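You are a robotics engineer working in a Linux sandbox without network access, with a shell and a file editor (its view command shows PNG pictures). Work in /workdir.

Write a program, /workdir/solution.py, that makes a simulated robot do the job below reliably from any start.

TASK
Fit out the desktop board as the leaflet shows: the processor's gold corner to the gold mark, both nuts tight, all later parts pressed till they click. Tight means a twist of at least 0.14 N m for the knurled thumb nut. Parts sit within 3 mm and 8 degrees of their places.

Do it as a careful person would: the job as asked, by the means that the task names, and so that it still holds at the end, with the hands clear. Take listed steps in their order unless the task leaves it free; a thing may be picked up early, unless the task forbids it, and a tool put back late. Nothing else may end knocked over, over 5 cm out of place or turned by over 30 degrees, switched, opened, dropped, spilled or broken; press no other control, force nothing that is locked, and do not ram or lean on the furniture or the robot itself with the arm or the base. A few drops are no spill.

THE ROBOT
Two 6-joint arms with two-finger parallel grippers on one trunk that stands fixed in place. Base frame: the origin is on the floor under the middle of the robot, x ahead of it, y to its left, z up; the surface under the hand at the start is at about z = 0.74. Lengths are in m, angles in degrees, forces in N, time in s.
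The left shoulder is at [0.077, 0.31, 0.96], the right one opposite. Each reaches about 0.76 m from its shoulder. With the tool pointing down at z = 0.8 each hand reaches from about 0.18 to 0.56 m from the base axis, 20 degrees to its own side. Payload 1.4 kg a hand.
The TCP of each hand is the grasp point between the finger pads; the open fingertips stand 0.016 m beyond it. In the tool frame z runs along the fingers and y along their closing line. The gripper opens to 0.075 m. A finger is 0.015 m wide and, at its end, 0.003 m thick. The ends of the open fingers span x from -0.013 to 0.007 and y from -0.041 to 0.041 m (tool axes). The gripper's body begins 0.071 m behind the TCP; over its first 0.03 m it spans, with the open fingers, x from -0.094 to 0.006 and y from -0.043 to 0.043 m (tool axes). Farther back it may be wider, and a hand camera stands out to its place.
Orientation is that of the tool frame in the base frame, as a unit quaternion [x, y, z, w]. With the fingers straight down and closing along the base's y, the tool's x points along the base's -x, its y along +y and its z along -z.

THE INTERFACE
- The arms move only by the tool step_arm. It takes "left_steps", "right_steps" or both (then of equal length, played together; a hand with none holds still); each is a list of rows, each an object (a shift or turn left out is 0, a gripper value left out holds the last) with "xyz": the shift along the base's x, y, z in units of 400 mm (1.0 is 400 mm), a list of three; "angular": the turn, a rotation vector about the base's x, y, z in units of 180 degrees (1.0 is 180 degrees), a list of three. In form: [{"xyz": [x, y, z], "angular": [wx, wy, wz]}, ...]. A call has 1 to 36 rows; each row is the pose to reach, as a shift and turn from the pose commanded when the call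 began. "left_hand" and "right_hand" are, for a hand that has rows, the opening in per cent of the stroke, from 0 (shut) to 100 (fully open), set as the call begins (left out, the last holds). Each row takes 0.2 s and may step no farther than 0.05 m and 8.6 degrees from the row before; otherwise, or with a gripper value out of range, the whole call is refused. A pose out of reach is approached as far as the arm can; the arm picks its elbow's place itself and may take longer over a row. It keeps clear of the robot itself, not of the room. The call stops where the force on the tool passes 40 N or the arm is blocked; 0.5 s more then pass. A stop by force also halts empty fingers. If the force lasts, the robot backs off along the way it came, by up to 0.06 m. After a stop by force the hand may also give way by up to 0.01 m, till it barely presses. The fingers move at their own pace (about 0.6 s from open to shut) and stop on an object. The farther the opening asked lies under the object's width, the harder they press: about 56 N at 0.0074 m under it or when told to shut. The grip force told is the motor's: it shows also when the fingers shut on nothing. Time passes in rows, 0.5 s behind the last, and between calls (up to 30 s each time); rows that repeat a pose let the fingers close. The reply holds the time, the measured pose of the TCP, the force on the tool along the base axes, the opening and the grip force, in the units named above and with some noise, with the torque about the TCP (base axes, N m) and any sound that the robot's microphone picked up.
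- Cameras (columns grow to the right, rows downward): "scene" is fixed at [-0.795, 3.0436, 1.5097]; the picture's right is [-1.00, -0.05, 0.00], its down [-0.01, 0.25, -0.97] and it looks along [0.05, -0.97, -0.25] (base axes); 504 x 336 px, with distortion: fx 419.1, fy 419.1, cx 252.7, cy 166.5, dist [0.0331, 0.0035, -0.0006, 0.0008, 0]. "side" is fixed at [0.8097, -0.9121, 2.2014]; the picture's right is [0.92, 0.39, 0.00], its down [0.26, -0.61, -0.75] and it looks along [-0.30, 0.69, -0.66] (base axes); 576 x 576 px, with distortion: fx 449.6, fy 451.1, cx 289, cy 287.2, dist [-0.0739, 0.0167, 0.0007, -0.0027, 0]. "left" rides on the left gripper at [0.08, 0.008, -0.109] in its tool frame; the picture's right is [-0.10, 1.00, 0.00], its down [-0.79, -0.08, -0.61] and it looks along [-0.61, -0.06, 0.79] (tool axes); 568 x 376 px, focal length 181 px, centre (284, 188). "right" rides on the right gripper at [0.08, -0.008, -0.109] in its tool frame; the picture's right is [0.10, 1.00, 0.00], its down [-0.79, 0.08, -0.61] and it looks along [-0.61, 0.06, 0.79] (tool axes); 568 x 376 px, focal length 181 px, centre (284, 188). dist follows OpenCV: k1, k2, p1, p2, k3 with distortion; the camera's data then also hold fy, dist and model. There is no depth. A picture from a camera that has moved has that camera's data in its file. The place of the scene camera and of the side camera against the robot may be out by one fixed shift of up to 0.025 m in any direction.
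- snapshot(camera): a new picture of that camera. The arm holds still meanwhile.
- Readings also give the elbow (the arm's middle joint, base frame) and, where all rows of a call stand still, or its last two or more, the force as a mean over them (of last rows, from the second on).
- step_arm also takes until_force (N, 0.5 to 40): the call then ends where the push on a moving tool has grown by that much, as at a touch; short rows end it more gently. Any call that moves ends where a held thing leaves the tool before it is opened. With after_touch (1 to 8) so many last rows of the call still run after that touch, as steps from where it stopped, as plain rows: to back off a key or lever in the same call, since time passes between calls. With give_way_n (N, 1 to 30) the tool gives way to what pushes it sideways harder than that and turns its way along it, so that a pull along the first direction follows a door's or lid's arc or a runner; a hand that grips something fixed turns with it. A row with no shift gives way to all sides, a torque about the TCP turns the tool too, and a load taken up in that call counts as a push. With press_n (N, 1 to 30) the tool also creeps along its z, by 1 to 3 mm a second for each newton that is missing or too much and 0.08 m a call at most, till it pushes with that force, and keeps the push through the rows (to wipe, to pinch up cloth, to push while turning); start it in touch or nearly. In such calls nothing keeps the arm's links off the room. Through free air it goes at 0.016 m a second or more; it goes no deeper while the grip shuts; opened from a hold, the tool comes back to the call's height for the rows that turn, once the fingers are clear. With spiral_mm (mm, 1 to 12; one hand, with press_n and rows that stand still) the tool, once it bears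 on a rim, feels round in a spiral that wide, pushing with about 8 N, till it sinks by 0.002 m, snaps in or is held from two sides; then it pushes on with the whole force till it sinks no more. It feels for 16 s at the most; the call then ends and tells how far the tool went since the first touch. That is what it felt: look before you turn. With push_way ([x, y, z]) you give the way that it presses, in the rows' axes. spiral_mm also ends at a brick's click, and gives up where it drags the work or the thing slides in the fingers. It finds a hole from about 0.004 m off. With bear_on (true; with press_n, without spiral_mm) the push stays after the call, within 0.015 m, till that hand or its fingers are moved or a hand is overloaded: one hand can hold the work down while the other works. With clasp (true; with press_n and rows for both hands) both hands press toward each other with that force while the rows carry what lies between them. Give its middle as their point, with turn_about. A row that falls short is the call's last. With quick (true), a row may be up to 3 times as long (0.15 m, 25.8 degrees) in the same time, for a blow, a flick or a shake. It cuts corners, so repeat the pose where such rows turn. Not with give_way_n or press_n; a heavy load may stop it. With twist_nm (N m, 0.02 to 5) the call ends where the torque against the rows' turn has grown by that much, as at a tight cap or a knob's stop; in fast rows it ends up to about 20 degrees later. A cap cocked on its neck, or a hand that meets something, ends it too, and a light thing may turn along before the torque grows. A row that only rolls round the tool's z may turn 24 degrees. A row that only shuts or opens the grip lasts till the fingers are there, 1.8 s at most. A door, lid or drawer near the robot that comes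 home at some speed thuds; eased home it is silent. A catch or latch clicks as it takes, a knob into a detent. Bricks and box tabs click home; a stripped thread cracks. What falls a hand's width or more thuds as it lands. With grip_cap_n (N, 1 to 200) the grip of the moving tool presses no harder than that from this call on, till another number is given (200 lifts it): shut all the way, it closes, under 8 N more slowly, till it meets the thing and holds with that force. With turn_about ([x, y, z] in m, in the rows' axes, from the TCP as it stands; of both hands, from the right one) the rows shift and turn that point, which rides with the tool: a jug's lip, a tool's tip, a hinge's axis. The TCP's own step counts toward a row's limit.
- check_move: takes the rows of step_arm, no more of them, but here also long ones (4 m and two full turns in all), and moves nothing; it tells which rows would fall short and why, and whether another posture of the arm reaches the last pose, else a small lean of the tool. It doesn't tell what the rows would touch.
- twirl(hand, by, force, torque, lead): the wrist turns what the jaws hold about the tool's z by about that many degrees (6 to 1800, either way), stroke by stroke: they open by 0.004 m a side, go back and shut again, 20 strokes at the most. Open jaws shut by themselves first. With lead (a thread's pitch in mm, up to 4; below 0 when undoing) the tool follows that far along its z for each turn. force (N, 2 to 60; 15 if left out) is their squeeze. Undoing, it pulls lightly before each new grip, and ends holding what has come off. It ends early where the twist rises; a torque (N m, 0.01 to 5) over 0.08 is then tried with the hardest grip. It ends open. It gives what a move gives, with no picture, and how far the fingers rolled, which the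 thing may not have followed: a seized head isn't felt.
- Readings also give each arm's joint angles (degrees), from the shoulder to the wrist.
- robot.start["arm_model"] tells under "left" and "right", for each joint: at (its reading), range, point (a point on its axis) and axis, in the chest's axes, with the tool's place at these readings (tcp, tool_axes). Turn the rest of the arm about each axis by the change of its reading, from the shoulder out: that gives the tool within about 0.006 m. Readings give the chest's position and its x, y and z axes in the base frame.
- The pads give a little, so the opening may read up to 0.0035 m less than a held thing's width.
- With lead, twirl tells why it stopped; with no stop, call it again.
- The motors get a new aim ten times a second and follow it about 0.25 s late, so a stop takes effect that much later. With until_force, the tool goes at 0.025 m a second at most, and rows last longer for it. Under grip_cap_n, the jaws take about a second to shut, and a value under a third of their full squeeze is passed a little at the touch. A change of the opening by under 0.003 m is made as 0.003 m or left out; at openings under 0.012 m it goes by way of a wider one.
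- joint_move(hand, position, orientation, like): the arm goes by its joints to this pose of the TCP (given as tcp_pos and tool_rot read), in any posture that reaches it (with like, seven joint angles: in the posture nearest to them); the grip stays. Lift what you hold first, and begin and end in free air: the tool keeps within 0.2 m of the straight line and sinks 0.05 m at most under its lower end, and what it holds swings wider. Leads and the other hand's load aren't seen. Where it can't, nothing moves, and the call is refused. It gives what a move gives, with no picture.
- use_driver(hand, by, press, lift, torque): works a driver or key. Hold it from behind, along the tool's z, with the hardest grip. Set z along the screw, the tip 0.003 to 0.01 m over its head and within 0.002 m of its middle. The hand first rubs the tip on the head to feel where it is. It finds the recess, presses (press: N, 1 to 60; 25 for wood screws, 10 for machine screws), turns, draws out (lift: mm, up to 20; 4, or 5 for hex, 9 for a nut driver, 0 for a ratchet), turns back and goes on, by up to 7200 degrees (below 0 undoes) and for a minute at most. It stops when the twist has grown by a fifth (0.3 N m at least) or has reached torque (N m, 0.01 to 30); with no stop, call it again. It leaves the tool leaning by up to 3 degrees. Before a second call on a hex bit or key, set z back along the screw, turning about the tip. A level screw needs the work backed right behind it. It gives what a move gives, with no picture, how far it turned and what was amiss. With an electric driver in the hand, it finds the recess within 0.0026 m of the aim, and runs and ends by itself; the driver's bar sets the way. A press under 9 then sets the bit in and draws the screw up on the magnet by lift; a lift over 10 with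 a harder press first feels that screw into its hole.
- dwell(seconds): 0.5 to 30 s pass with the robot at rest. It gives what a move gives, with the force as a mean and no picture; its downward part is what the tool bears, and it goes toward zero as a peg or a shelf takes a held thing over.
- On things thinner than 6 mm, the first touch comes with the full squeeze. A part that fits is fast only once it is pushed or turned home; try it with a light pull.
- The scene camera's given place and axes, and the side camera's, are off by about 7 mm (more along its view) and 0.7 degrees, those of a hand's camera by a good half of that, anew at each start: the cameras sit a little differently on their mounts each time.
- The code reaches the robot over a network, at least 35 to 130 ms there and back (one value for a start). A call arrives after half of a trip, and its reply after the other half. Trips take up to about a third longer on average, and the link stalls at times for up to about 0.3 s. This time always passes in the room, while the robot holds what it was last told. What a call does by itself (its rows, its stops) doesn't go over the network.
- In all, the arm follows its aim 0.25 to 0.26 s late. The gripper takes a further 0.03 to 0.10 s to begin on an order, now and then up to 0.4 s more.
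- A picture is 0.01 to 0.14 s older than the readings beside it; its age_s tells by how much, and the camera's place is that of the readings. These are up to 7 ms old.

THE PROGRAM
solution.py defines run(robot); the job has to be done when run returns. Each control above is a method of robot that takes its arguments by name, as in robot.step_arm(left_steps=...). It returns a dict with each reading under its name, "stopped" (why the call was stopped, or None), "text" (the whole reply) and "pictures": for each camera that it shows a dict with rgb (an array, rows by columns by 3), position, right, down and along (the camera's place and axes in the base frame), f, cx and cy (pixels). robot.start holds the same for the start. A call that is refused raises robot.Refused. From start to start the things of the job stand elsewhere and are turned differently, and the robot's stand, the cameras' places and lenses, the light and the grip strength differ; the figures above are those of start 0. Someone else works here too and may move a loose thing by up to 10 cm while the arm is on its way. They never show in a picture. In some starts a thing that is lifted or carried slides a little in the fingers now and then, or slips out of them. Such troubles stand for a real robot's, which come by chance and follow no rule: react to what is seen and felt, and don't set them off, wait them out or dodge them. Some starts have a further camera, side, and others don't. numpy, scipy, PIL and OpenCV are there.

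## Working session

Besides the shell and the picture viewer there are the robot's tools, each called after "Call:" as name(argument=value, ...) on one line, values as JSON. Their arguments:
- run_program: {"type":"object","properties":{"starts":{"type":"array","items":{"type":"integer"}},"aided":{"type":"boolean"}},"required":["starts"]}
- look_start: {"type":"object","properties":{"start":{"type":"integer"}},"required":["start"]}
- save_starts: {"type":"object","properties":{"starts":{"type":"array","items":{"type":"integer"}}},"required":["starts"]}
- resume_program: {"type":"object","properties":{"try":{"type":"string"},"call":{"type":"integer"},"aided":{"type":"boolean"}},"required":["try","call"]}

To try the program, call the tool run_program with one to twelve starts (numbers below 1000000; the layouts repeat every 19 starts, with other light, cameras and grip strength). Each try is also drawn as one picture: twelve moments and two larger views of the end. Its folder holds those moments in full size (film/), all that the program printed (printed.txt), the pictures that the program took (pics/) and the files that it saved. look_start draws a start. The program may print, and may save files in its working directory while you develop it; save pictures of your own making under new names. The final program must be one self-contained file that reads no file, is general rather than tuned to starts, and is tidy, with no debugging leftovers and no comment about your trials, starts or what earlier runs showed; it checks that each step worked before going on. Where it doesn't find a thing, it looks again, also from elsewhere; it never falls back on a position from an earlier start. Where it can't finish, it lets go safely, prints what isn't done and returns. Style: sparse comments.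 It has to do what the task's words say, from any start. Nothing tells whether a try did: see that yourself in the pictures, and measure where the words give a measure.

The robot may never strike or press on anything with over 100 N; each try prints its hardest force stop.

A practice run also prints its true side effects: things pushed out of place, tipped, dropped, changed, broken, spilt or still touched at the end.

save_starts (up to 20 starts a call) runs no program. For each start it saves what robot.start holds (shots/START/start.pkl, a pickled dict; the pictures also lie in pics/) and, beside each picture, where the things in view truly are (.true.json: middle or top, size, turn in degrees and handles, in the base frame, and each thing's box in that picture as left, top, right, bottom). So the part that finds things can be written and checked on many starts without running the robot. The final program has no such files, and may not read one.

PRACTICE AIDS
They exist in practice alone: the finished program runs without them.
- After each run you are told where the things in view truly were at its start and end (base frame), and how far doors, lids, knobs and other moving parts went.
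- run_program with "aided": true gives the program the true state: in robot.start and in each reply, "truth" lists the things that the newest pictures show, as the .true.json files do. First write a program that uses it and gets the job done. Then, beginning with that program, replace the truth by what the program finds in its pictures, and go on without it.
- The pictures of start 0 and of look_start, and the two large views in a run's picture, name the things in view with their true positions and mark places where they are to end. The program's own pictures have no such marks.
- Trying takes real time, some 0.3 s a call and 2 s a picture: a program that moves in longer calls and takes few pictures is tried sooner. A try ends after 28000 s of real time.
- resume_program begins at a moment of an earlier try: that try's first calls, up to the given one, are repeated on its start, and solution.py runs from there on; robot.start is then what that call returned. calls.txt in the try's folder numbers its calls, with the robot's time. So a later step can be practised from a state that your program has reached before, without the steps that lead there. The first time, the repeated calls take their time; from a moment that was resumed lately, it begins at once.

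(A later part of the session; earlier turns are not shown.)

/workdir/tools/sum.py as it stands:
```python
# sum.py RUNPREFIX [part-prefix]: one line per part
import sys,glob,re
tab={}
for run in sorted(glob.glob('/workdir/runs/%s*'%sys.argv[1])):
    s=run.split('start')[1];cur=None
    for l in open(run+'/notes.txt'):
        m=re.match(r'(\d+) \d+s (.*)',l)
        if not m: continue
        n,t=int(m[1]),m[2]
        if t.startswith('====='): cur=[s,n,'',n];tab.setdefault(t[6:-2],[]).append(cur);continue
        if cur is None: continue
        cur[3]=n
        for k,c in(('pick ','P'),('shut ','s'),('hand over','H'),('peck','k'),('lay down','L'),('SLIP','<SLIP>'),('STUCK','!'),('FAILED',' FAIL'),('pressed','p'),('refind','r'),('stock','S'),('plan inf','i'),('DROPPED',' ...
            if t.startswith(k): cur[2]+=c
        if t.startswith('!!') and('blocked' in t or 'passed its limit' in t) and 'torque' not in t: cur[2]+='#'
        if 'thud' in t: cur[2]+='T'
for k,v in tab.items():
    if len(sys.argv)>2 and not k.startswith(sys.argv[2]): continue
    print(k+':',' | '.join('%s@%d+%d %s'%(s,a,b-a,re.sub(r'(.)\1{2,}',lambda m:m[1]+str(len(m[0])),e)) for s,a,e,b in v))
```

```bash
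cd /workdir && ls runs | tail -14 && cat tools/ev.py | head -30 && (ulimit -v 3000000; timeout 100 python3 tools/sum.py 049 2>&1 | cut -c1-420 | head -40)
```

```text
048_start129
048_start132
049_start133
049_start134
049_start136
049_start138
049_start141
049_start142
049_start145
049_start146
049_start147
049_start149
049_start150
049_start151
# ev.py RUN from to [keys] : compact events
import sys,glob,re
run=glob.glob('/workdir/runs/%s*'%sys.argv[1])[0];a,b=int(sys.argv[2]),int(sys.argv[3]);keys=tuple(sys.argv[4].split(',')) if len(sys.argv)>4 else ('examine','pick','again','shut','hand over','peck','no click','sits','pressed','STUCK','!!','SLIP','lay','in hand')
def c(t):
    t=re.sub(r' +',' ',t).replace('[ ','[').replace(' ]',']').replace('. ',' ').replace('.]',']').replace('mm','').replace('-0 ','0 ').replace('-0]','0]')
    t=re.sub(r'(?<![\d])0\.(\d)',r'.\1',t)
    return t
last=None;ih=[]
for l in open(run+'/notes.txt'):
    m=re.match(r'(\d+) \d+s (.*)',l)
    if not m or not a<=int(m[1])<=b or not m[2].startswith(keys): continue
    t=c(m[2])
    if t==last: continue
    last=t
    if t.startswith('in hand'):
        if ih and not '!' in t: continue
        ih=[1];t='ih'+t[7:]
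    elif not t.startswith(('peck','no click')): ih=[]
    if t.startswith('hand over'): t='HO '+t.split()[2]+' w,d,gap '+' '.join(t.split()[-3:])
    if t.startswith('examine'): t='ex '+t[t.index('('):].replace('at[','[')
    if t.startswith('again'): t=re.sub(r' \[[^]]*\]$','',t)
    print(m[1],t[:110])
processor: 133@45+32 Psk | 134@47+266 Ps<SLIP>r4S4rS4r!r4S3rrS4r! FAIL | 136@69+28 Psk | 138@47+24 Psk | 141@45+28 Psk | 142@50+21 Psk | 145@47+40 Psk | 146@48+29 Psk | 147@45+21 Psk | 149@46+25 Psk | 150@48+26 Psk | 151@47+25 Psk
socket frame: 133@77+28 Psk | 134@313+38 Psk | 136@97+37 Psk | 138@71+28 Psk | 141@73+40 Psk | 142@71+35 Psk | 145@87+29 Psk | 146@77+43 Psk | 147@66+28 Psk | 149@71+33 Psk | 150@74+28 Psk | 151@72+46 Psk
cooler: 133@105+33 Psk | 134@351+32 Psk | 136@134+30 Psk | 138@99+33 Psk | 141@113+33 Psk | 142@106+27 Psk | 145@116+36 Psk | 146@120+39 Psk | 147@94+30 Psk | 149@104+35 Psk | 150@102+31 Psk | 151@118+46 Psk
thumb nut: 133@138+105 Psk | 133@243+334 iDriDriDriDriDriDriDriDrP!r4S4rSSiDrPsHsHsHsHs!LPsk FAIL | 134@383+135 Psk | 134@518+119 Psk | 134@637+27  | 136@164+115 Psk | 136@279+109 Psk | 136@388+15  | 138@132+126 Psk | 138@258+104 Psk | 138@362+15  | 141@146+126 PrPsHsk | 141@272+108 Psk | 141@380+15  | 142@133+104 Psk | 142@237+106 Psk | 142@343+15  | 145@152+108 Psk | 145@260+111 Psk | 145@371+15  | 146@159+129 Psk 
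fan: 133@577+27 Psk | 134@664+39 iDrPsk | 136@403+36 Psk | 138@377+30 Psk | 141@395+37 Psk | 142@358+67 iDrPsLPsk | 145@386+36 Psk | 146@412+46 Psk#nk | 147@340+31 Psk | 149@370+33 Psk | 150@352+36 Psk | 151@412+50 Psk
square heat sink: 133@604+105 PsLPsk##nk##np | 134@703+38 Psk | 136@439+52 PsHsHsk# | 138@407+34 Psk | 141@432+37 Psk# | 142@425+28 Psk | 145@422+34 Psk | 146@458+231 PsLPsk#nk##nLPsk##nk#np | 147@371+124 P3sHsLPPsLPsk | 149@403+62 Psk##np | 150@388+59 Psk##np | 151@462+46 PsLPsk
long heat sink: 133@709+41 PsHsk | 133@750+34 PsHsk | 134@741+91 ggPPsHsLPsknk | 134@832+59 PsHskk## | 136@491+47 rPsHsk | 136@538+40 PsHsk | 138@441+45 PsHsk | 138@486+42 PsHsk# | 141@469+55 Psk | 141@524+41 PsHsk | 142@453+66 PsHsknk | 142@519+45 PsHsk | 145@456+50 PsHsk | 145@506+51 PsHsk | 146@689+49 PsHsk | 146@738+40 PsHsk | 147@495+73 PsHsk4 | 147@568+69 iDrP#PPsHsk | 149@465+43 Psk | 149@508+75 PsHskk# | 150@
clock cell: 133@784+50 P3s | 134@891+73 PsPsHsHsHsk | 136@578+39 Psk | 138@528+98 PsHsHsHsk##np | 141@565+44 PsPsk | 142@564+30 Psk | 145@557+52 PsPsk | 146@778+157 PsPsPsPsPsPsPsHsHsk##np | 147@637+33 Ps | 149@583+44 Psk | 150@811+129 PskHsHs!LPsk | 151@839+280 iPsLP3sHsHsHsHsHHs!LPsHsk##n#4p#5pPsk#n# FAIL
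stick drive: 133@834+44 Psk#p | 134@964+244 Pskk#4p#4piPiPPs#HsHskp | 136@617+38 Pskp | 138@626+45 Pskp | 141@609+43 Pskp | 142@594+43 Pskp | 145@609+45 Pskp | 146@935+46 Pskp | 147@670+43 Pskp | 149@627+48 Psk#p | 150@940+49 Pskp | 151@1119+47 gPsk#p
drive heat sink: 133@878+30 Psk | 134@1208+32 gPsk# | 136@655+38 Psk | 138@671+65 Psk##np | 141@652+44 Psk | 142@637+40 Psk | 145@654+43 Psk | 146@981+51 Psk# | 147@713+34 Psk# | 149@675+75 Psk##nk# | 150@989+74 Ps<SLIP>rPsHsHsk | 151@1166+39 Psk
memory stick: 133@908+33 Psk | 133@941+29 Psk | 134@1240+36 Psk# | 136@693+35 Psk | 136@728+68 Psk#np | 138@736+25 Psk | 138@761+31 Psk | 141@696+34 Psk | 141@730+30 Psk | 142@677+29 Psk | 142@706+86 Psk#n#3p##p | 145@697+36 Psk | 145@733+30 Ps | 146@1032+24 Ps | 146@1056+258 Psk#n#3p#3pPsiPiPs<SLIP>r4SSPsHsk#4p#3p FAIL | 147@747+37 Psk | 147@784+29 Ps | 149@750+29 Psk | 149@779+32 Psk | 150@1063+25 gPsk | 150@1088+3
security module: 133@970+59 PsHsHsk | 136@796+33 Psk | 138@792+149 PsHskk##nkk##nk##n##p | 141@760+72 iDriPsLPsHsk | 142@792+64 PPsHsk# | 145@763+84 P3sHsHsk# | 146@1314+150 PsHsLiDriDriDriDriDrPsHsHs TIME | 147@813+68 PsHskk | 149@811+46 PsHsk# | 150@1125+68 PsHskk#
buzzer: 133@1029+115 PsLPsk4 | 136@829+82 PsHHs!LPsk | 138@941+85 PsLPskk##np | 141@832+58 PsLPsk | 142@856+132 PsLPs!LPskk##nk | 145@847+83 PsLPs!LPs!LPs!L FAIL | 147@881+89 PsLPsk##nk | 149@857+280 PsLPsk<SLIP>r3iDiDiDiDiDiDiDiDiD!r4S3rrS4iDiDiDiDiDiDiD FAIL | 150@1193+59 Psk#
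start button: 133@1144+50 PsHsHsk | 136@911+152 PPsHsk##n#4p#4pPs | 138@1026+45 PsHsk | 141@890+40 PsHsk | 142@988+41 PsHsk | 145@930+132 PsHsLiDriDriDrPsHsHsk## | 147@970+53 PsHsk# | 149@1137+93 iPiPsiPsLPsHsk# | 150@1252+107 iDrrgrgrS4 TIME
wireless module: 133@1194+37 PsHs | 136@1063+43 PsHs | 138@1071+38 PsHs | 141@930+47 PsHsk# | 142@1029+48 PsHs | 145@1062+47 PsHs | 147@1023+39 PsHs | 149@1230+175 PsHsk##nk##nk4 TIME
network card: 133@1231+57 PsHsk#p | 136@1106+55 PsHskp | 138@1109+58 PsHsk#p | 141@977+55 PsHsk | 142@1077+47 PsHsk | 145@1109+54 PsHskp | 147@1062+51 PsHsk
video card: 136@1161+53 PsHsk#p | 138@1167+64 PsHsk#p | 141@1032+65 PsHsk#p | 142@1124+83 PsHHsk#p | 145@1163+70 PsHsHsk#p | 147@1113+241 Ps<SLIP>rPsHsHskkriDriDriDriDriDriDriDriDriD TIME
```

```bash
cd /workdir && python3 tools/sum.py 049 "long heat sink" | tr '|' '\n' | grep -E "15[01]@|133@"; python3 tools/ev.py 049_start151 505 840 "examine,pick,again,shut,drag,plan,STUCK,arrive,hand over,lay" | head -90
```

```text
long heat sink: 133@709+41 PsHsk 
 133@750+34 PsHsk 
 150@447+84 P##PsLPsk 
 150@531+280 iDriDriDriDriDriDrP3!r4S3rrSSP9!r4S FAIL 
 151@508+51 PsHsk 
 151@559+280 PsHsLiDriDriDriDriDriDriDriD!r4SSi!iDr4SSrSSiD FAIL
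511 ex ((.67 .69 .80) (.52 .40 .59) (.55 .49 .68) (.49 .24 .68)) [621 -391 747] z[.26 .97 .01] y[.97 -.26 -.02] E(
511 plan 3.78 True False
511 pick long heat sink right at[619 -378 758] z[.4 -.09 -.91] y[.26 .97 .01] 24.0 40.0 16.5
514 again .72/.89/1.0! [-1.4 -3.8 -.5 -.4 1.1 -.6] E(0 -2 0 t90/90)
515 arrive [-1.7 -.1 -.4]
517 again .76/.86/1.0 [-1 -2.2 -.7 -.1 .5 -.1] E(1 -1 0 t89/90)
518 arrive [-.8 .5 -1.1]
519 shut 23.2 [24] 58
523 HO right w,d,gap 56.0 26.0 [10.6]
525 again .43/.70/1.0 [-.2 -.6 1.3 -2.2 -.6 1.6] E(2 -1 -1 t35/32)
526 arrive [-.1 -.4 2.2]
528 again .46/.69/1.0 [1.3 -.8 1.6 -1.9 -.3 1.2] E(3 -1 -1 t35/32)
529 arrive [1.5 -1.7 -.1]
530 shut 55.2 [56] 57
562 ex ((.93 .78 .80) (.71 .50 .74) (.66 .73 .69) (.68 .71 .57)) [744 206 747] z[.8 .61 0] y[.61 -.8 .02] E(1 -2 0
564 ex ((.89 .72 1)) [657 201 746] z[0 .01 1] y[.01 1 -.01] E(-1 -3 0 t1/0)
564 plan 9.33 True False
564 pick video card left at[648 259 809] z[.42 -.44 -.79] y[.88 0 .47] 31.2 47.2 26.2
566 again .79/.78/1.0 [1.4 2.4 -1.2 -.2 .2 .3] E(0 0 -2 t1/0)
567 arrive [-1.1 .5 1.3]
569 again .80/.75/1.0 [2 1.7 -.9 -.6 -.3 .1] E(1 -1 -1 t1/0)
570 arrive [-1.7 .9 -.1]
571 shut 19.5 [16.5] 57
575 HO left w,d,gap 1.2 16.0 [7.6]
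577 again .61/.77/1.0! [-3.8 3.6 -6 2.7 2.3 -1.4] E(1 -3 -1 t53/53)
578 arrive [-.2 -.9 .8]
579 shut .6 [1.2] 56
587 lay down at[650 -404 741] z[-.5 -.87 0] y[.87 -.5 0] at[647 -402 741] z[-.5 -.87 0] y[.87 -.5 -.01]
592 ex ((.82 .84 .81) (.69 .47 .76) (.64 .62 .71) (.61 .74 .58)) [746 205 746] z[.79 .61 -.01] y[.61 -.79 -.08] E(
592 plan inf False False
592 drag left 67 at[756 246 758] z[.84 .23 -.49] y[-.49 -.06 -.87] [-12.8 -31.5 0] 15.0
596 again .66/.72/1.0! [1.9 1.6 1.7 -2.9 -4 .3] E(5 -2 1 t89/90)
597 arrive [0 -2.8 .1]
598 dragged [-10.8 -30.6 4.9] [11.4 -1.1 -5.9]
606 ex ((.79 .61 .63) (.63 .23 .61) (.44 .37 .59) (.46 .18 .45)) [743 200 747] z[.77 .63 .01] y[.63 -.77 -.01] E(1
606 plan inf False False
606 drag left 71 at[753 240 759] z[.84 .2 -.5] y[-.53 .14 -.84] [-13.1 -31.4 0] 15.0
608 again .73/.72/1.0 [2.3 -.5 1.2 -.3 -.7 .2] E(4 -2 1 t89/90)
609 arrive [1 .8 -.6]
610 dragged [-8.2 -29.6 8] [12.2 -.6 -4.6]
618 ex ((.74 .57 .64) (.69 .25 .63) (.57 .38 .59) (.50 .23 .51)) [740 192 747] z[.78 .63 -.01] y[.63 -.78 .02] E(1
618 plan inf False False
618 drag left 75 at[751 234 758] z[.8 .28 -.52] y[-.51 -.13 -.85] [-13.4 -31.2 0] 15.0
620 again .77/.60/1.0 [2.2 .2 1.5 .3 -.9 .1] E(3 0 2 t89/90)
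621 arrive [-1.4 .2 -.2]
622 dragged [-11.2 -31.4 5.3] [12.1 -1.6 -4.5]
630 ex ((.76 .60 .66) (.65 .39 .61) (.66 .22 .65) (.50 .20 .52)) [738 183 747] z[.75 .66 0] y[.66 -.75 .03] E(1 0 
630 plan inf False False
630 drag left 78 at[747 220 759] z[.81 .22 -.54] y[-.55 -.03 -.83] [-9.8 -21.9 0] 15.0
632 again .75/.68/1.0 [2.5 -.5 1.3 1 -.4 .1] E(4 -1 1 t89/90)
633 arrive [-.5 -.9 0]
634 dragged [-7.5 -20.6 3.8] [12.5 -.6 -4.6]
642 ex ((.69 .63 .66) (.58 .35 .61) (.62 .26 .62) (.43 .19 .49)) [737 180 747] z[.75 .66 .01] y[.66 -.75 .04] E(1 
642 plan inf False False
642 drag left 80 at[754 216 759] z[.85 .2 -.49] y[-.49 -.04 -.87] [-40.5 -49.5 0] 15.0
644 again .72/.67/1.0 [2.7 .6 1.5 .8 -.1 .4] E(3 0 2 t89/90)
645 arrive [-.2 1.6 .2]
646 dragged [-38 -48.7 4.9] [10.7 -1.5 -4.6]
654 ex ((.66 .72 .76) (.53 .44 .64) (.50 .75 .56) (.56 .22 .64)) [713 145 747] z[.69 .72 -.02] y[.72 -.69 -.03] E(
654 plan inf False False
654 drag left 82 at[737 174 759] z[.82 .17 -.54] y[-.55 0 -.83] [-16 -10.2 0] 15.0
656 again .74/.65/1.0 [1.5 1.7 1.5 -.2 -1.9 0] E(3 0 1 t90/90)
657 arrive [.3 -2.3 .3]
658 dragged [-16.1 -10.8 .5] [12 -2.2 -5.6]
666 ex ((.66 .79 .74) (.68 .25 .67) (.63 .50 .63) (.60 .30 .56)) [712 144 747] z[.69 .72 -.02] y[.72 -.69 -.02] E(
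666 plan inf False False
666 drag left 87 at[737 174 758] z[.82 .17 -.54] y[-.55 0 -.83] [-16 -10.2 0] 15.0
668 again .74/.67/1.0 [.9 2.2 1.1 0 -1.5 .1] E(3 0 1 t90/90)
669 arrive [0 -2.3 -.1]
670 dragged [-15.9 -9.8 .8] [11.6 -2.5 -4.2]
678 ex ((.71 .78 .72) (.56 .45 .62) (.61 .24 .64) (.59 .31 .55)) [711 144 747] z[.7 .72 -.02] y[.72 -.7 .01] E(1 -
678 plan inf False False
678 drag left 90 at[736 173 759] z[.79 .2 -.57] y[-.57 -.07 -.82] [-16 -10.2 0] 15.0
680 again .76/.69/1.0 [2 1.6 1.2 .9 -1.2 -.1] E(3 0 1 t90/90)
681 arrive [-.7 -1.4 -.7]
682 dragged [-14.9 -11.4 .4] [11.9 -2.9 -4.6]
685 STUCK the long heat sink could not be picked up
690 ex () () ()
731 ex ((.50 .93 .50) (.32 .65 .43) (.29 .41 .38) (.31 .23 .29)) [688 -432 746] z[-.49 -.87 .07] y[-.87 .5 .06] E(
734 ex ((.97 .84 .59) (.94 .77 .58) (.63 .86 .46) (.44 .27 .38)) [519 -238 745] z[.54 -.84 .02] y[-.84 -.54 .01] E
736 ex ((.49 .88 .15) (.48 .37 .20) (.44 .52 .22) (.53 .39 .18) (.27 .22 .23)) [687 -432 747] z[-.52 -.85 .03] y[-
736 plan inf False False
736 STUCK the long heat sink lies out of reach
739 ex ((.58 .90 .15) (.45 .22 .18) (.39 .28 .20) (.28 .25 .15) (-30.8 .18 .15)) [686 -430 747] z[-.52 -.86 .03] y
739 plan inf False False
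739 drag right 100 at[747 -407 757] z[.86 -.32 -.41] y[-.33 .27 -.9] [-42 -13 0] 15.0
742 again .51/.59/.2 [.9 2 .5 0 0 -.7] E(228 -381 -20 t88/0)
743 arrive [-.6 -1.7 -.2]
744 dragged [-41.7 -11.9 -2.4] [10 .3 -6.1]
782 ex ((.25 .65 .40) (.22 .55 .40) (22.2 .89 .32) (.37 .60 .22)) [680 -446 747] z[-.64 -.77 0] y[-.77 .64 0] E(22
```

```bash
cd /workdir && python3 tools/ev.py 049_start150 445 811 "examine,pick,again,shut,drag,plan,STUCK,arrive,hand over,lay" | head -120
```

```text
449 ex ((.42 .70 .78) (.42 .31 .73) (.39 .70 .60) (.39 .56 .58)) [689 -529 747] z[-1 .03 0] y[.03 1 .02] E(2 0 0 t
449 plan 6.37 True False
449 pick long heat sink right at[678 -529 761] z[.71 0 -.71] y[.03 1 .02] 56.0 72.0 12.2
451 again .48/.74/1.0! [5 -1.3 -1.6 -1 5.4 0] E(7 -1 0 t85/90)
454 arrive [-11.3 -2.2 -16.9]
458 again .43/.48/1.0! [-5 .1 -7 -.8 4.7 .5] E(-3 0 -5 t85/90)
461 ex ((.47 .78 .82) (.33 .42 .65) (.42 .55 .57) (.21 .47 .59)) [688 -533 747] z[-1 .04 0] y[.04 1 -.02] E(1 -3 0
461 plan 6.90 False True
461 pick long heat sink right at[660 -531 759] z[.64 -.04 -.77] y[.04 1 -.02] 56.0 72.0 14.4
463 again .51/.66/1.0! [2.6 1.6 1.5 2.1 1.1 3.1] E(4 -2 2 t89/90)
464 arrive [4.5 3.5 -1.1]
466 again .58/.64/1.0! [5.1 -.7 2.4 -1 -.6 -2.9] E(6 -3 3 t91/90)
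467 arrive [-1.6 -.6 1.4]
469 again .51/.71/1.0! [3.4 .1 1.7 -1.8 .2 -4.4] E(5 -2 2 t90/90)
470 arrive [3.8 .1 -1.2]
472 again .56/.63/1.0! [8.1 5.2 .6 1.3 -1 .6] E(9 2 1 t91/90)
473 arrive [-2.2 -1.2 .5]
474 shut 55.9 [56] 49
479 lay down at[339 -164 747] z[-.08 -1 0] y[-1 .08 0] at[332 -164 747] z[-.09 -1 0] y[-1 .09 .03]
484 ex ((.54 .73 .81) (.31 .37 .76) (.39 .65 .61) (.29 .67 .66)) [328 -168 746] z[-.03 -1 .08] y[-1 .04 .04] E(0 2
484 plan 1.81 False False
484 pick long heat sink right at[328 -187 762] z[-.01 .65 -.76] y[1 -.04 -.04] 56.0 72.0 15.8
487 again .64/.90/1.0 [2 -2.8 -.3 0 .2 -.2] E(2 -1 2 t86/90)
488 arrive [3.5 -1.5 -1.7]
490 again .65/.92/1.0 [.9 -2.2 -.3 0 .2 -.3] E(1 0 2 t86/90)
491 arrive [2.5 .5 -2.5]
493 again .62/.90/1.0 [.7 -1.3 -.4 .3 .6 -.1] E(1 1 4 t86/90)
494 arrive [1.2 .9 -.9]
495 shut 55.3 [56] 50
534 ex ((.44 .62 .90) (.30 .44 .86) (.35 .54 .67) (.31 .48 .69)) [715 -55 748] z[-.97 -.01 .23] y[-.01 1 .01] E(1 
537 ex ((.52 .83 .90) (.47 .44 .89) (.46 .63 .71) (.42 .50 .70)) [720 -52 746] z[-1 -.05 .05] y[-.04 1 .05] E(6 3 
537 plan inf False False
537 drag right 64 at[694 -16 762] z[.47 .55 -.7] y[-.57 -.42 -.71] [3.5 -33.8 0] 15.0
541 again .46/.84/1.0 [-2.4 .4 -2 -2.1 2.7 -2.6] E(3 4 -4 t84/79)
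542 arrive [-1.2 -3.1 -.4]
543 dragged [5.9 -32.3 2.3] [13.8 5.4 -3.1]
551 ex ((.49 .86 .86) (.42 .44 .80) (.36 .62 .68) (.30 .72 .64)) [720 -77 747] z[-.99 0 -.1] y[.01 1 -.08] E(2 1 -
551 plan inf False False
551 drag right 65 at[708 -35 762] z[.46 .66 -.59] y[-.63 -.22 -.74] [-.02 -.09 0] 15.0
553 again .51/.92/1.0! [-2.2 6 .1 2.8 4.9 1.2] E(0 7 0 t91/90)
554 arrive [-1 1.3 1.2]
555 dragged [-.01 -.09 .01] [12.1 2 -2.6]
563 ex ((.49 .57 .90) (.38 .37 .82) (.37 .61 .67)) [713 -116 747] z[-.98 -.01 .21] y[-.01 1 0] E(-1 3 3 t78/90)
563 plan inf False False
563 drag right 69 at[694 -82 766] z[.38 .71 -.6] y[-.7 -.21 -.68] [0 -34 0] 15.0
565 again .62/.69/1.0! [.4 1.2 1.7 -.9 -4.4 -.1] E(0 4 4 t82/90)
566 arrive [-.4 0 .7]
567 dragged [.1 -31.9 1.8] [10.2 3 -4.9]
575 ex ((.47 .61 .91) (.43 .37 .88) (.43 .63 .68)) [714 -136 747] z[-.97 -.04 .23] y[-.05 1 0] E(-1 2 3 t77/90)
575 plan inf False False
575 drag right 73 at[696 -102 766] z[.34 .71 -.61] y[-.67 -.28 -.69] [-.4 -34 0] 15.0
577 again .60/.58/1.0 [.3 -.2 .6 .3 -.1 .2] E(-1 1 3 t77/90)
578 arrive [.5 -.2 -.2]
579 dragged [.1 -31.3 2.1] [11.8 2.4 -3.7]
587 ex ((.54 .74 .85) (.41 .41 .81) (.32 .69 .69) (.33 .65 .64)) [718 -156 746] z[-1 -.04 -.01] y[-.04 1 -.07] E(1
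587 plan inf False False
587 drag right 77 at[699 -121 762] z[.36 .7 -.61] y[-.68 -.26 -.69] [0 -34 0] 15.0
589 again .46/.89/1.0! [-.6 4.1 1 1.5 -.1 .8] E(1 4 0 t91/90)
590 arrive [-2.1 1.4 1.6]
591 dragged [1.9 -33.4 1.8] [11.9 1.8 -4.8]
599 ex ((.60 .78 .85) (.34 .52 .81) (.41 .67 .69) (.30 .74 .64)) [723 -175 747] z[-.99 -.07 -.09] y[-.06 .99 -.08]
599 plan inf False False
599 drag right 81 at[706 -140 763] z[.38 .69 -.61] y[-.68 -.24 -.69] [-2.5 -33.9 0] 15.0
601 again .49/.87/1.0 [-1.7 .9 0 1.9 2.1 0] E(1 4 0 t93/90)
602 arrive [-2.1 -1.4 .5]
603 dragged [-.6 -31.5 2.6] [11.6 1.4 -3.5]
611 ex ((.58 .77 .87) (.34 .46 .83) (.36 .75 .69) (.25 .76 .65)) [721 -187 747] z[-1 -.07 -.07] y[-.06 .99 -.09] E
611 plan 11.43 True False
611 pick long heat sink right at[710 -187 762] z[.7 -.02 -.72] y[-.06 .99 -.09] 56.0 72.0 14.3
613 again .37/.53/1.0! [13.8 -4.1 2.8 .8 -.6 -2.8] E(15 2 3 t95/90)
616 ex ((.55 .76 .75) (.41 .63 .85) (.27 .40 .79) (.30 .74 .67) (.24 .77 .62)) [721 -187 748] z[-.99 -.08 -.07] y[
616 plan 9.72 False True
616 pick long heat sink right at[693 -189 760] z[.63 -.01 -.77] y[-.08 .99 -.08] 56.0 64.0 17.5
619 again .31/.46/1.0! [13.2 -4.5 1.6 -.4 -2 -7.1] E(15 2 3 t96/90)
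622 ex ((.49 .70 .74) (.39 .34 .64) (.39 .53 .56) (.30 .19 .57)) [720 -191 747] z[-.99 -.09 .04] y[-.09 1 -.01] E(
622 plan 12.71 False True
622 pick long heat sink right at[692 -194 760] z[.61 .05 -.79] y[-.09 1 -.01] 56.0 72.0 14.2
625 again .14/.69/.7 [4.3 .7 -.1 .7 -.4 .6] E(5 1 1 t88/90)
625 STUCK the long heat sink could not be picked up
631 ex () () ()
668 ex ((.98 .70 .77) (.95 .68 .79) (.85 .77 .72) (.38 .48 .65)) [405 -185 746] z[.19 -.98 -.03] y[-.98 -.19 -.03]
711 ex ((1.05 .81 .79) (1.03 .86 .77) (.86 .63 .66) (.75 .58 .63)) [408 -204 745] z[-.18 .98 .02] y[.98 .18 -.03] 
713 ex ((.45 .76 .87) (.25 .46 .85) (.26 .47 .66) (.24 .58 .68)) [722 -192 746] z[-1 -.08 -.02] y[-.08 1 -.04] E(2
713 plan 16.37 True False
713 pick long heat sink right at[709 -193 759] z[.66 .02 -.75] y[-.08 1 -.04] 56.0 72.0 16.0
715 again .44/.50/1.0! [13.7 0 -.9 1.1 4.5 -5.9] E(16 1 1 t87/90)
718 ex ((.61 .69 .87) (.36 .46 .85) (.35 .56 .72) (.16 .47 .69)) [721 -189 747] z[-.99 -.1 .02] y[-.1 .99 .03] E(1
718 plan 19.50 False True
718 pick long heat sink right at[690 -193 762] z[.62 .09 -.78] y[-.1 .99 .03] 56.0 68.8 12.2
721 again .09/.73/.7 [3.5 .8 -.2 -.1 0 1.3] E(4 3 1 t89/90)
724 ex ((.53 .73 .87) (.33 .42 .83) (.36 .73 .69) (.23 .39 .64)) [722 -191 747] z[-1 -.08 -.02] y[-.08 .99 -.07] E
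724 plan 19.66 True False
724 pick long heat sink right at[709 -191 759] z[.66 0 -.75] y[-.08 .99 -.07] 56.0 67.2 16.1
727 again .23/.51/.7 [-.5 -.4 1.1 1.7 .3 -1.1] E(2 1 2 t91/90)
730 ex ((.45 .79 .73) (.45 .50 .59) (.40 .22 .60) (.25 .30 .66)) [721 -190 746] z[-1 -.08 .04] y[-.08 .99 -.06] E(
730 plan 22 False True
730 pick long heat sink right at[693 -192 760] z[.62 0 -.79] y[-.08 .99 -.06] 56.0 64.0 16.0
733 again .44/.54/1.0! [11.2 12.5 .7 -.3 .8 -4] E(12 15 2 t87/90)
736 ex ((.57 .70 .87) (.43 .39 .84) (.34 .48 .74) (.42 .66 .69)) [722 -192 746] z[-1 -.07 -.02] y[-.07 1 -.06] E(3
736 plan 25 False True
736 pick long heat sink right at[694 -194 759] z[.66 0 -.76] y[-.07 1 -.06] 56.0 68.8 16.0
739 again .25/.57/.7 [-.3 .3 .9 1.1 .6 -.4] E(2 0 2 t90/90)
742 ex ((.40 .62 .76) (.43 .21 .60) (.42 .52 .59) (.27 .30 .66)) [720 -190 746] z[-1 -.09 .03] y[-.09 1 -.02] E(1 
746 ex ((.50 .76 .89) (.27 .41 .82) (.36 .71 .70)) [722 -192 747] z[-1 -.07 -.03] y[-.07 1 -.04] E(2 0 -1 t92/90)
746 plan 24 True False
746 pick long heat sink right at[709 -193 759] z[.66 .01 -.75] y[-.07 1 -.04] 56.0 72.0 15.4
748 again .46/.44/1.0! [15.7 .5 1.6 2 -.5 -5.7] E(18 1 2 t92/90)
751 ex ((.52 .72 .86) (.45 .35 .81) (.44 .78 .69) (.27 .71 .64)) [722 -193 746] z[-1 -.07 -.02] y[-.07 1 -.06] E(2
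751 plan 28 True False
751 pick long heat sink right at[709 -193 759] z[.66 0 -.75] y[-.07 1 -.06] 56.0 68.8 16.0
754 again .52/.48/1.0! [17.8 -.9 2.8 3.1 -4.1 -7.7] E(20 0 3 t95/90)
757 ex ((.55 .73 .74) (.49 .61 .84) (.44 .40 .81) (.28 .71 .63) (.29 .61 .69)) [722 -193 748] z[-1 -.06 -.06] y[-.
757 plan 30 False True
757 pick long heat sink right at[693 -194 760] z[.62 -.03 -.78] y[-.06 1 -.08] 56.0 64.0 20.0
759 again .27/.67/.7 [1.7 -.7 -1.2 .7 .1 -.2] E(4 -1 0 t93/90)
762 ex ((.45 .60 .80) (.38 .55 .71) (.30 .49 .68) (.16 .46 .61)) [721 -192 747] z[-1 -.08 .02] y[-.08 1 -.05] E(1 
762 plan 33 False True
762 pick long heat sink right at[693 -194 760] z[.63 .01 -.78] y[-.08 1 -.05] 56.0 64.0 16.0
764 again .48/.53/1.0! [13.2 3.3 .2 1.6 -.4 -3.3] E(14 4 2 t89/90)
764 STUCK the long heat sink could not be picked up
```

```bash
cd /workdir && cat t154.py | head -60; cat tools/dev.py; cat src/z_dev.py | head -130; cat x16.py; ls shots | tr '\n' ' '
```

```text
src=open('t143.py').read().replace("            out=[];t=time.time()","            if s in(15,18) and part.kind.name[:4]=='long': job.scene.parts[-1].T=None\n            out=[];t=time.time()").replace("range(4): job.pick","range(6): job.pick")
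exec(src)
exec(open('/workdir/tools/base.py').read());exec(open('/workdir/src/z_dev.py').read())
def note(*a,view=None,show=()):
    if a[0]!='run': print(' '.join(fmt(x) for x in a))
class NoRobot:
    start=None;Refused=Exception
def job_of(run,name='state'): return resume(NoRobot(),glob.glob('runs/%s*'%run)[0]+'/%s.pkl'%name)
def put(hand,T,opening=None):
    hand.q=hand.aim=hand.cal.readings(hand.side,T)
    if opening is not None: hand.opening=opening
def synth(job,camera,extra=()):
    th=job.scene.around()+list(extra)
    for h in job.hands.values():
        th+=[(fingers(h.opening),h.tool),(palm(h.opening),h.tool)]+([(h.part.model,h.load)] if h.part else [])
    th=[(m,T) for m,T in th if apply(inv(camera)@T,m.corners)[:,2].min()>0.003 or m is BOARD]
    c,f,n,o=render(th,camera,(0,0,568,376),1);c[0]=MAT
    return np.clip(c[f],0,255).astype(np.uint8)[::-1,::-1].copy()
def view_of(d):
    v=View.__new__(View);v.__dict__.update(d);v.pixels=cv2.imdecode(d['pixels'],1);v.blocked=np.zeros((HEIGHT,WIDTH),np.uint8)
    v.hand=[(fingers(v.opening),v.tool),(fingers(v.other[1]),v.other[0])];return v
def live(d):
    v=view_of(d);tool,opening,links=v.other
    corners=0.04*np.array(list(itertools.product((-1,1),repeat=3)))
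    bodies=bodies_of([(palm(opening),tool),(CAMERA_CASE,tool)])+[c+corners for c in links]
    v.arm=[b for b in bodies if apply(inv(v.camera),b)[:,2].min()>0]
    v.palm=outline_mask(v.camera,bodies_of([(palm(v.opening),v.tool)]),3);v.blocked=v.palm|outline_mask(v.camera,v.arm,3);v.backdrop=v.strange=None
    return v

import pickle, time, os, traceback, resource
np.set_printoptions(precision=2, suppress=True, linewidth=170)
class Budget(BaseException): pass
BEGAN = time.time(); LIMIT = []; LOG = []; NOW = [0, 0]; SHOTS = []
class Spy:
    def __init__(s, robot, n=0): s._r, s.start, s.Refused, s.n = robot, robot.start, robot.Refused, n
    def __getattr__(s, name):
        def call(**kw):
            s.n += 1
            if LIMIT and (s.n > LIMIT[0] or time.time() > LIMIT[1]): LIMIT.clear(); s.n -= 1; raise Budget()
            r = getattr(s._r, name)(**kw)
            if name == 'snapshot': TRUTH[:] = (lambda t: t['things'] if isinstance(t, dict) else t)(r.get('truth') or [])
            NOW[:] = s.n, r.get('t', NOW[1])
            t = ' | '.join(x for x in extra(r).split(' | ') if 'allow a turn' not in x and 'so far' not in x).replace('; the commanded pose is now the measured one','') if name != 'snapshot' else ''
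            if t: note('!!', t[:300])
            LOG.append((s.n, name, {k: v for k, v in kw.items() if 'steps' not in k}, {k: v for k, v in r.items() if k != 'pictures'}))
            return r
        return call
    def __reduce__(s): return (int, (s.n,))
def extra(r):
    return ' | '.join(l for l in r['text'].split('\n') if not re.match(r'(t:|chest|(left|right)[_ ](tcp_pos|tool_rot|ft_|grip_w|finger_f|joint|elbow|mean))', l))
def plain(o): return {k: v for k, v in o.__dict__.items()}
import sys,types
def _register():
    m=sys.modules['sol']=types.ModuleType('sol');m.__dict__.update(globals())
    for c in list(globals().values()):
        if isinstance(c,type) and c.__module__==__name__: c.__module__='sol'
        if isinstance(c,types.FunctionType) and c.__module__==__name__: c.__module__='sol'
def dump(o,name): _register();pickle.dump(o,open(name,'wb'))
class _Load(pickle.Unpickler):
    def find_class(s,m,n): return globals()[n] if m in('sol','__main__') and n in globals() else super().find_class(m,n)
def undump(name): _register();return _Load(open(name,'rb')).load()
def mmdeg(d): return np.r_[d[:3]*1e3,d[3:]/DEG]

def fmt(a):
    if isinstance(a,list) and a and isinstance(a[0],float): return ' '.join('%.1f'%x for x in a)+';'
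    if isinstance(a,(list,tuple)): return '('+' '.join(fmt(x) for x in a)+')'
    if isinstance(a,np.ndarray):
        if a.shape==(4,4): return 'at%s z%s y%s'%((a[:3,3]*1e3).round().astype(int),a[:3,2].round(2),a[:3,1].round(2))
        if a.shape==(6,) and a.dtype.kind=='i': return ''.join('+' if x>0 else '-' for x in a)
        if a.shape==(6,): return str(mmdeg(a).round(1))
        return str((a*1e3).round(1))+'mm' if a.dtype.kind=='f' and abs(a).max()<.09 else str(a.round(2))
    if isinstance(a,(float,np.floating)): return '%.1fmm'%(a*1e3) if 0<abs(a)<.09 else '%.2f'%a if abs(a)<20 else '%.0f'%a
    return str(a)
RUNS=[];TRUTH=[]
NAMES={'processor':'processor','socket frame':'frame','cooler':'finned','thumb nut':'nut','fan':'cooler fan','memory stick':'memory','start button':'start','security module':'secur'}
def err(part,T):
    th=TRUTH
    if not th: return ''
    m=apply(T,part.model.middle);th=[t for t in th if NAMES.get(part.kind.name,part.kind.name) in t['name']]
    if not th: return 'E?'
    t=min(th,key=lambda t:norm(m-t['centre']))
    return 'E(%.0f %.0f %.0f t%.0f/%.0f)'%(*(m-t['centre'])*1e3,np.arccos(np.clip(T[2,2],-1,1))/DEG,t['tilt'])
def note(*a,view=None,show=()):
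    if a[0]=='run': return RUNS.append(a[1:]+(NOW[0],))
    open('notes.txt','a').write('%d %.0fs '%tuple(NOW)+' '.join(fmt(x) for x in a)+'\n')
    if view is not None: SHOTS.append((NOW[0],a[0],dict(plain(view),hand=None,arm=None,palm=None,backdrop=None,strange=None,blocked=None,pixels=cv2.imencode('.jpg',view.pixels,[1,94,cv2.IMWRITE_JPEG_SAMPLING_FACTOR,cv2.IMWRITE_JPEG_SAMPLING_FACTOR_444])[1]),[([k.name for k in JOB[0].kinds if k.model is m],T) for m,T in show]))
JOB=[]
def save(job,name='state',logs=True):
    lib=job.library;job.library={};sc=job.scene
    if sc:
        for v in sc.views: v.backdrop=v.strange=None
        keep=sc.views,sc.floor;sc.floor=None
        if name!='after_survey': sc.views=[]
    dump(job,name+'.pkl');job.library=lib
    if sc: sc.views,sc.floor=keep
    if SHOTS or LOG: dump((SHOTS,LOG,RUNS),'log_%05d.pkl'%NOW[0]);SHOTS.clear();LOG.clear();RUNS.clear()
    note('saved',name,'cpu %.0f'%time.process_time(),'rss %d'%(resource.getrusage(0).ru_maxrss>>10))
def logs(run,a=0,b=99999):
    import glob
    out=[[],[],[]];first=0
    for f in sorted(glob.glob(glob.glob('/workdir/runs/%s*'%run)[0]+'/log_*.pkl')):
        last=int(f[-9:-4])
        if last>=a and first<=b:
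            for o,x in zip(out,undump(f)): o+=x
        first=last
    return out
def resume(robot,path):
    KINDS=leaflet();job=undump(path);spy=Spy(robot,job.hands['left'].robot);JOB[:]=[job]
    for h in job.hands.values(): h.robot=spy
    for k in job.kinds:
        new=[n for st in KINDS for n in st if n.name==k.name][0];k.__dict__.update(new.__dict__)
    for p in job.scene.parts: p.model=p.kind.model;p.__dict__.setdefault('presses',0);p.__dict__.setdefault('layings',0);p.__dict__.setdefault('drags',[0,0]);p.__dict__.setdefault('fetches',0);p.__dict__.setdefault('misses',0);p.__dict__.setdefault('spent',0);p.__dict__.setdefault('pressed',[])
    job.scene.floor=Terrain([(BOARD,job.scene.board)]+job.scene.pads)
    for h in job.hands.values(): h.__dict__.setdefault('adrift',False);h.__dict__.setdefault('unsure',0);h.__dict__.setdefault('board',None)
    return job
def begin(robot):
    job=Job(Spy(robot));JOB[:]=[job];return job
def shot(view,name): cv2.imwrite(name+'.png',view.pixels[::-1,::-1,::-1])

def guard(job,f):
    import traceback
    try: f()
    except Exception as e: note('EXC',traceback.format_exc()[-500:] if not isinstance(e,Stuck) else repr(e));print('EXC',repr(e)[:200],NOW)
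    save(job)
def nth(job,name,k):
    kind=[q for q in job.kinds if q.name==name][0];return [p for p in job.scene.parts if p.kind is kind][k]

def whole(job,names=None,skip=(),budget=210,minutes=85):
    res=[]
    for step in job.steps:
        parts=[p for p in job.scene.parts if p.kind in step]
        for part in parts+parts[:1]*bool(step[0].stop):
            kind=part.kind;k=[p for p in parts if p.kind is kind].index(part)
            if names and not any(kind.name.startswith(n) for n in names) and part.state!='seated':
                job.scene.walls.append((kind.model,job.scene.board@part.seat));continue
            if part.fast or kind.name in skip or time.time()>BEGAN+minutes*60: continue
            note('=====',kind.name,k);t=NOW[0];LIMIT[:]=[t+budget+(160 if kind.stop else 0),BEGAN+minutes*60+240]
            try: job.fit_part(part)
            except (Exception,Budget) as e: note('EXC',traceback.format_exc()[-600:] if not isinstance(e,(Stuck,Budget)) else repr(e))
            LIMIT.clear();ok=part.fast or job.waits(part);res.append('%s:%d'%(kind.name[:4] if ok else kind.name[:4].upper(),NOW[0]-t))
            if not ok:
                note('FAILED' if time.time()<BEGAN+minutes*60+240 else 'TIME',kind.name)
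                if time.time()>BEGAN+minutes*60: break
                for h in job.hands.values():
                    if h.part is not None:
                        try: h.glide(shifted(h.tool,.02*Z));job.lay_down(h)
                        except Exception as e:
                            note('DROPPED',repr(e))
                            if h.part is not None: h.part.lose(None);h.part=None
                            h.grip(.075)
                if kind.name=='cooler': skip=skip+('thumb nut','fan')
                if kind.name=='thumb nut': skip=skip+('thumb nut',)
            save(job,'after_'+kind.name.replace(' ','_')+str(k or ''),False)
    note('RESULT',' '.join(res));print(' '.join(res));save(job)
LATE=('memory','secur','buzz','start','wire','netw','video')
def run(robot):
    job=begin(robot);m=re.search(r'start(\d+)',os.getcwd());late=int(m[1])%2 if m else int(robot.start['left_tcp_pos'][0]*1e4)%2
    print('late' if late else 'early',os.getcwd()[-30:])
    guard(job,lambda:(job.survey(),save(job,'after_survey'),whole(job,LATE if late else None,skip=('thumb nut',),budget=260,minutes=48)))
0 1 10 11 12 13 14 15 16 17 18 2 3 4 5 6 7 8 9 
```

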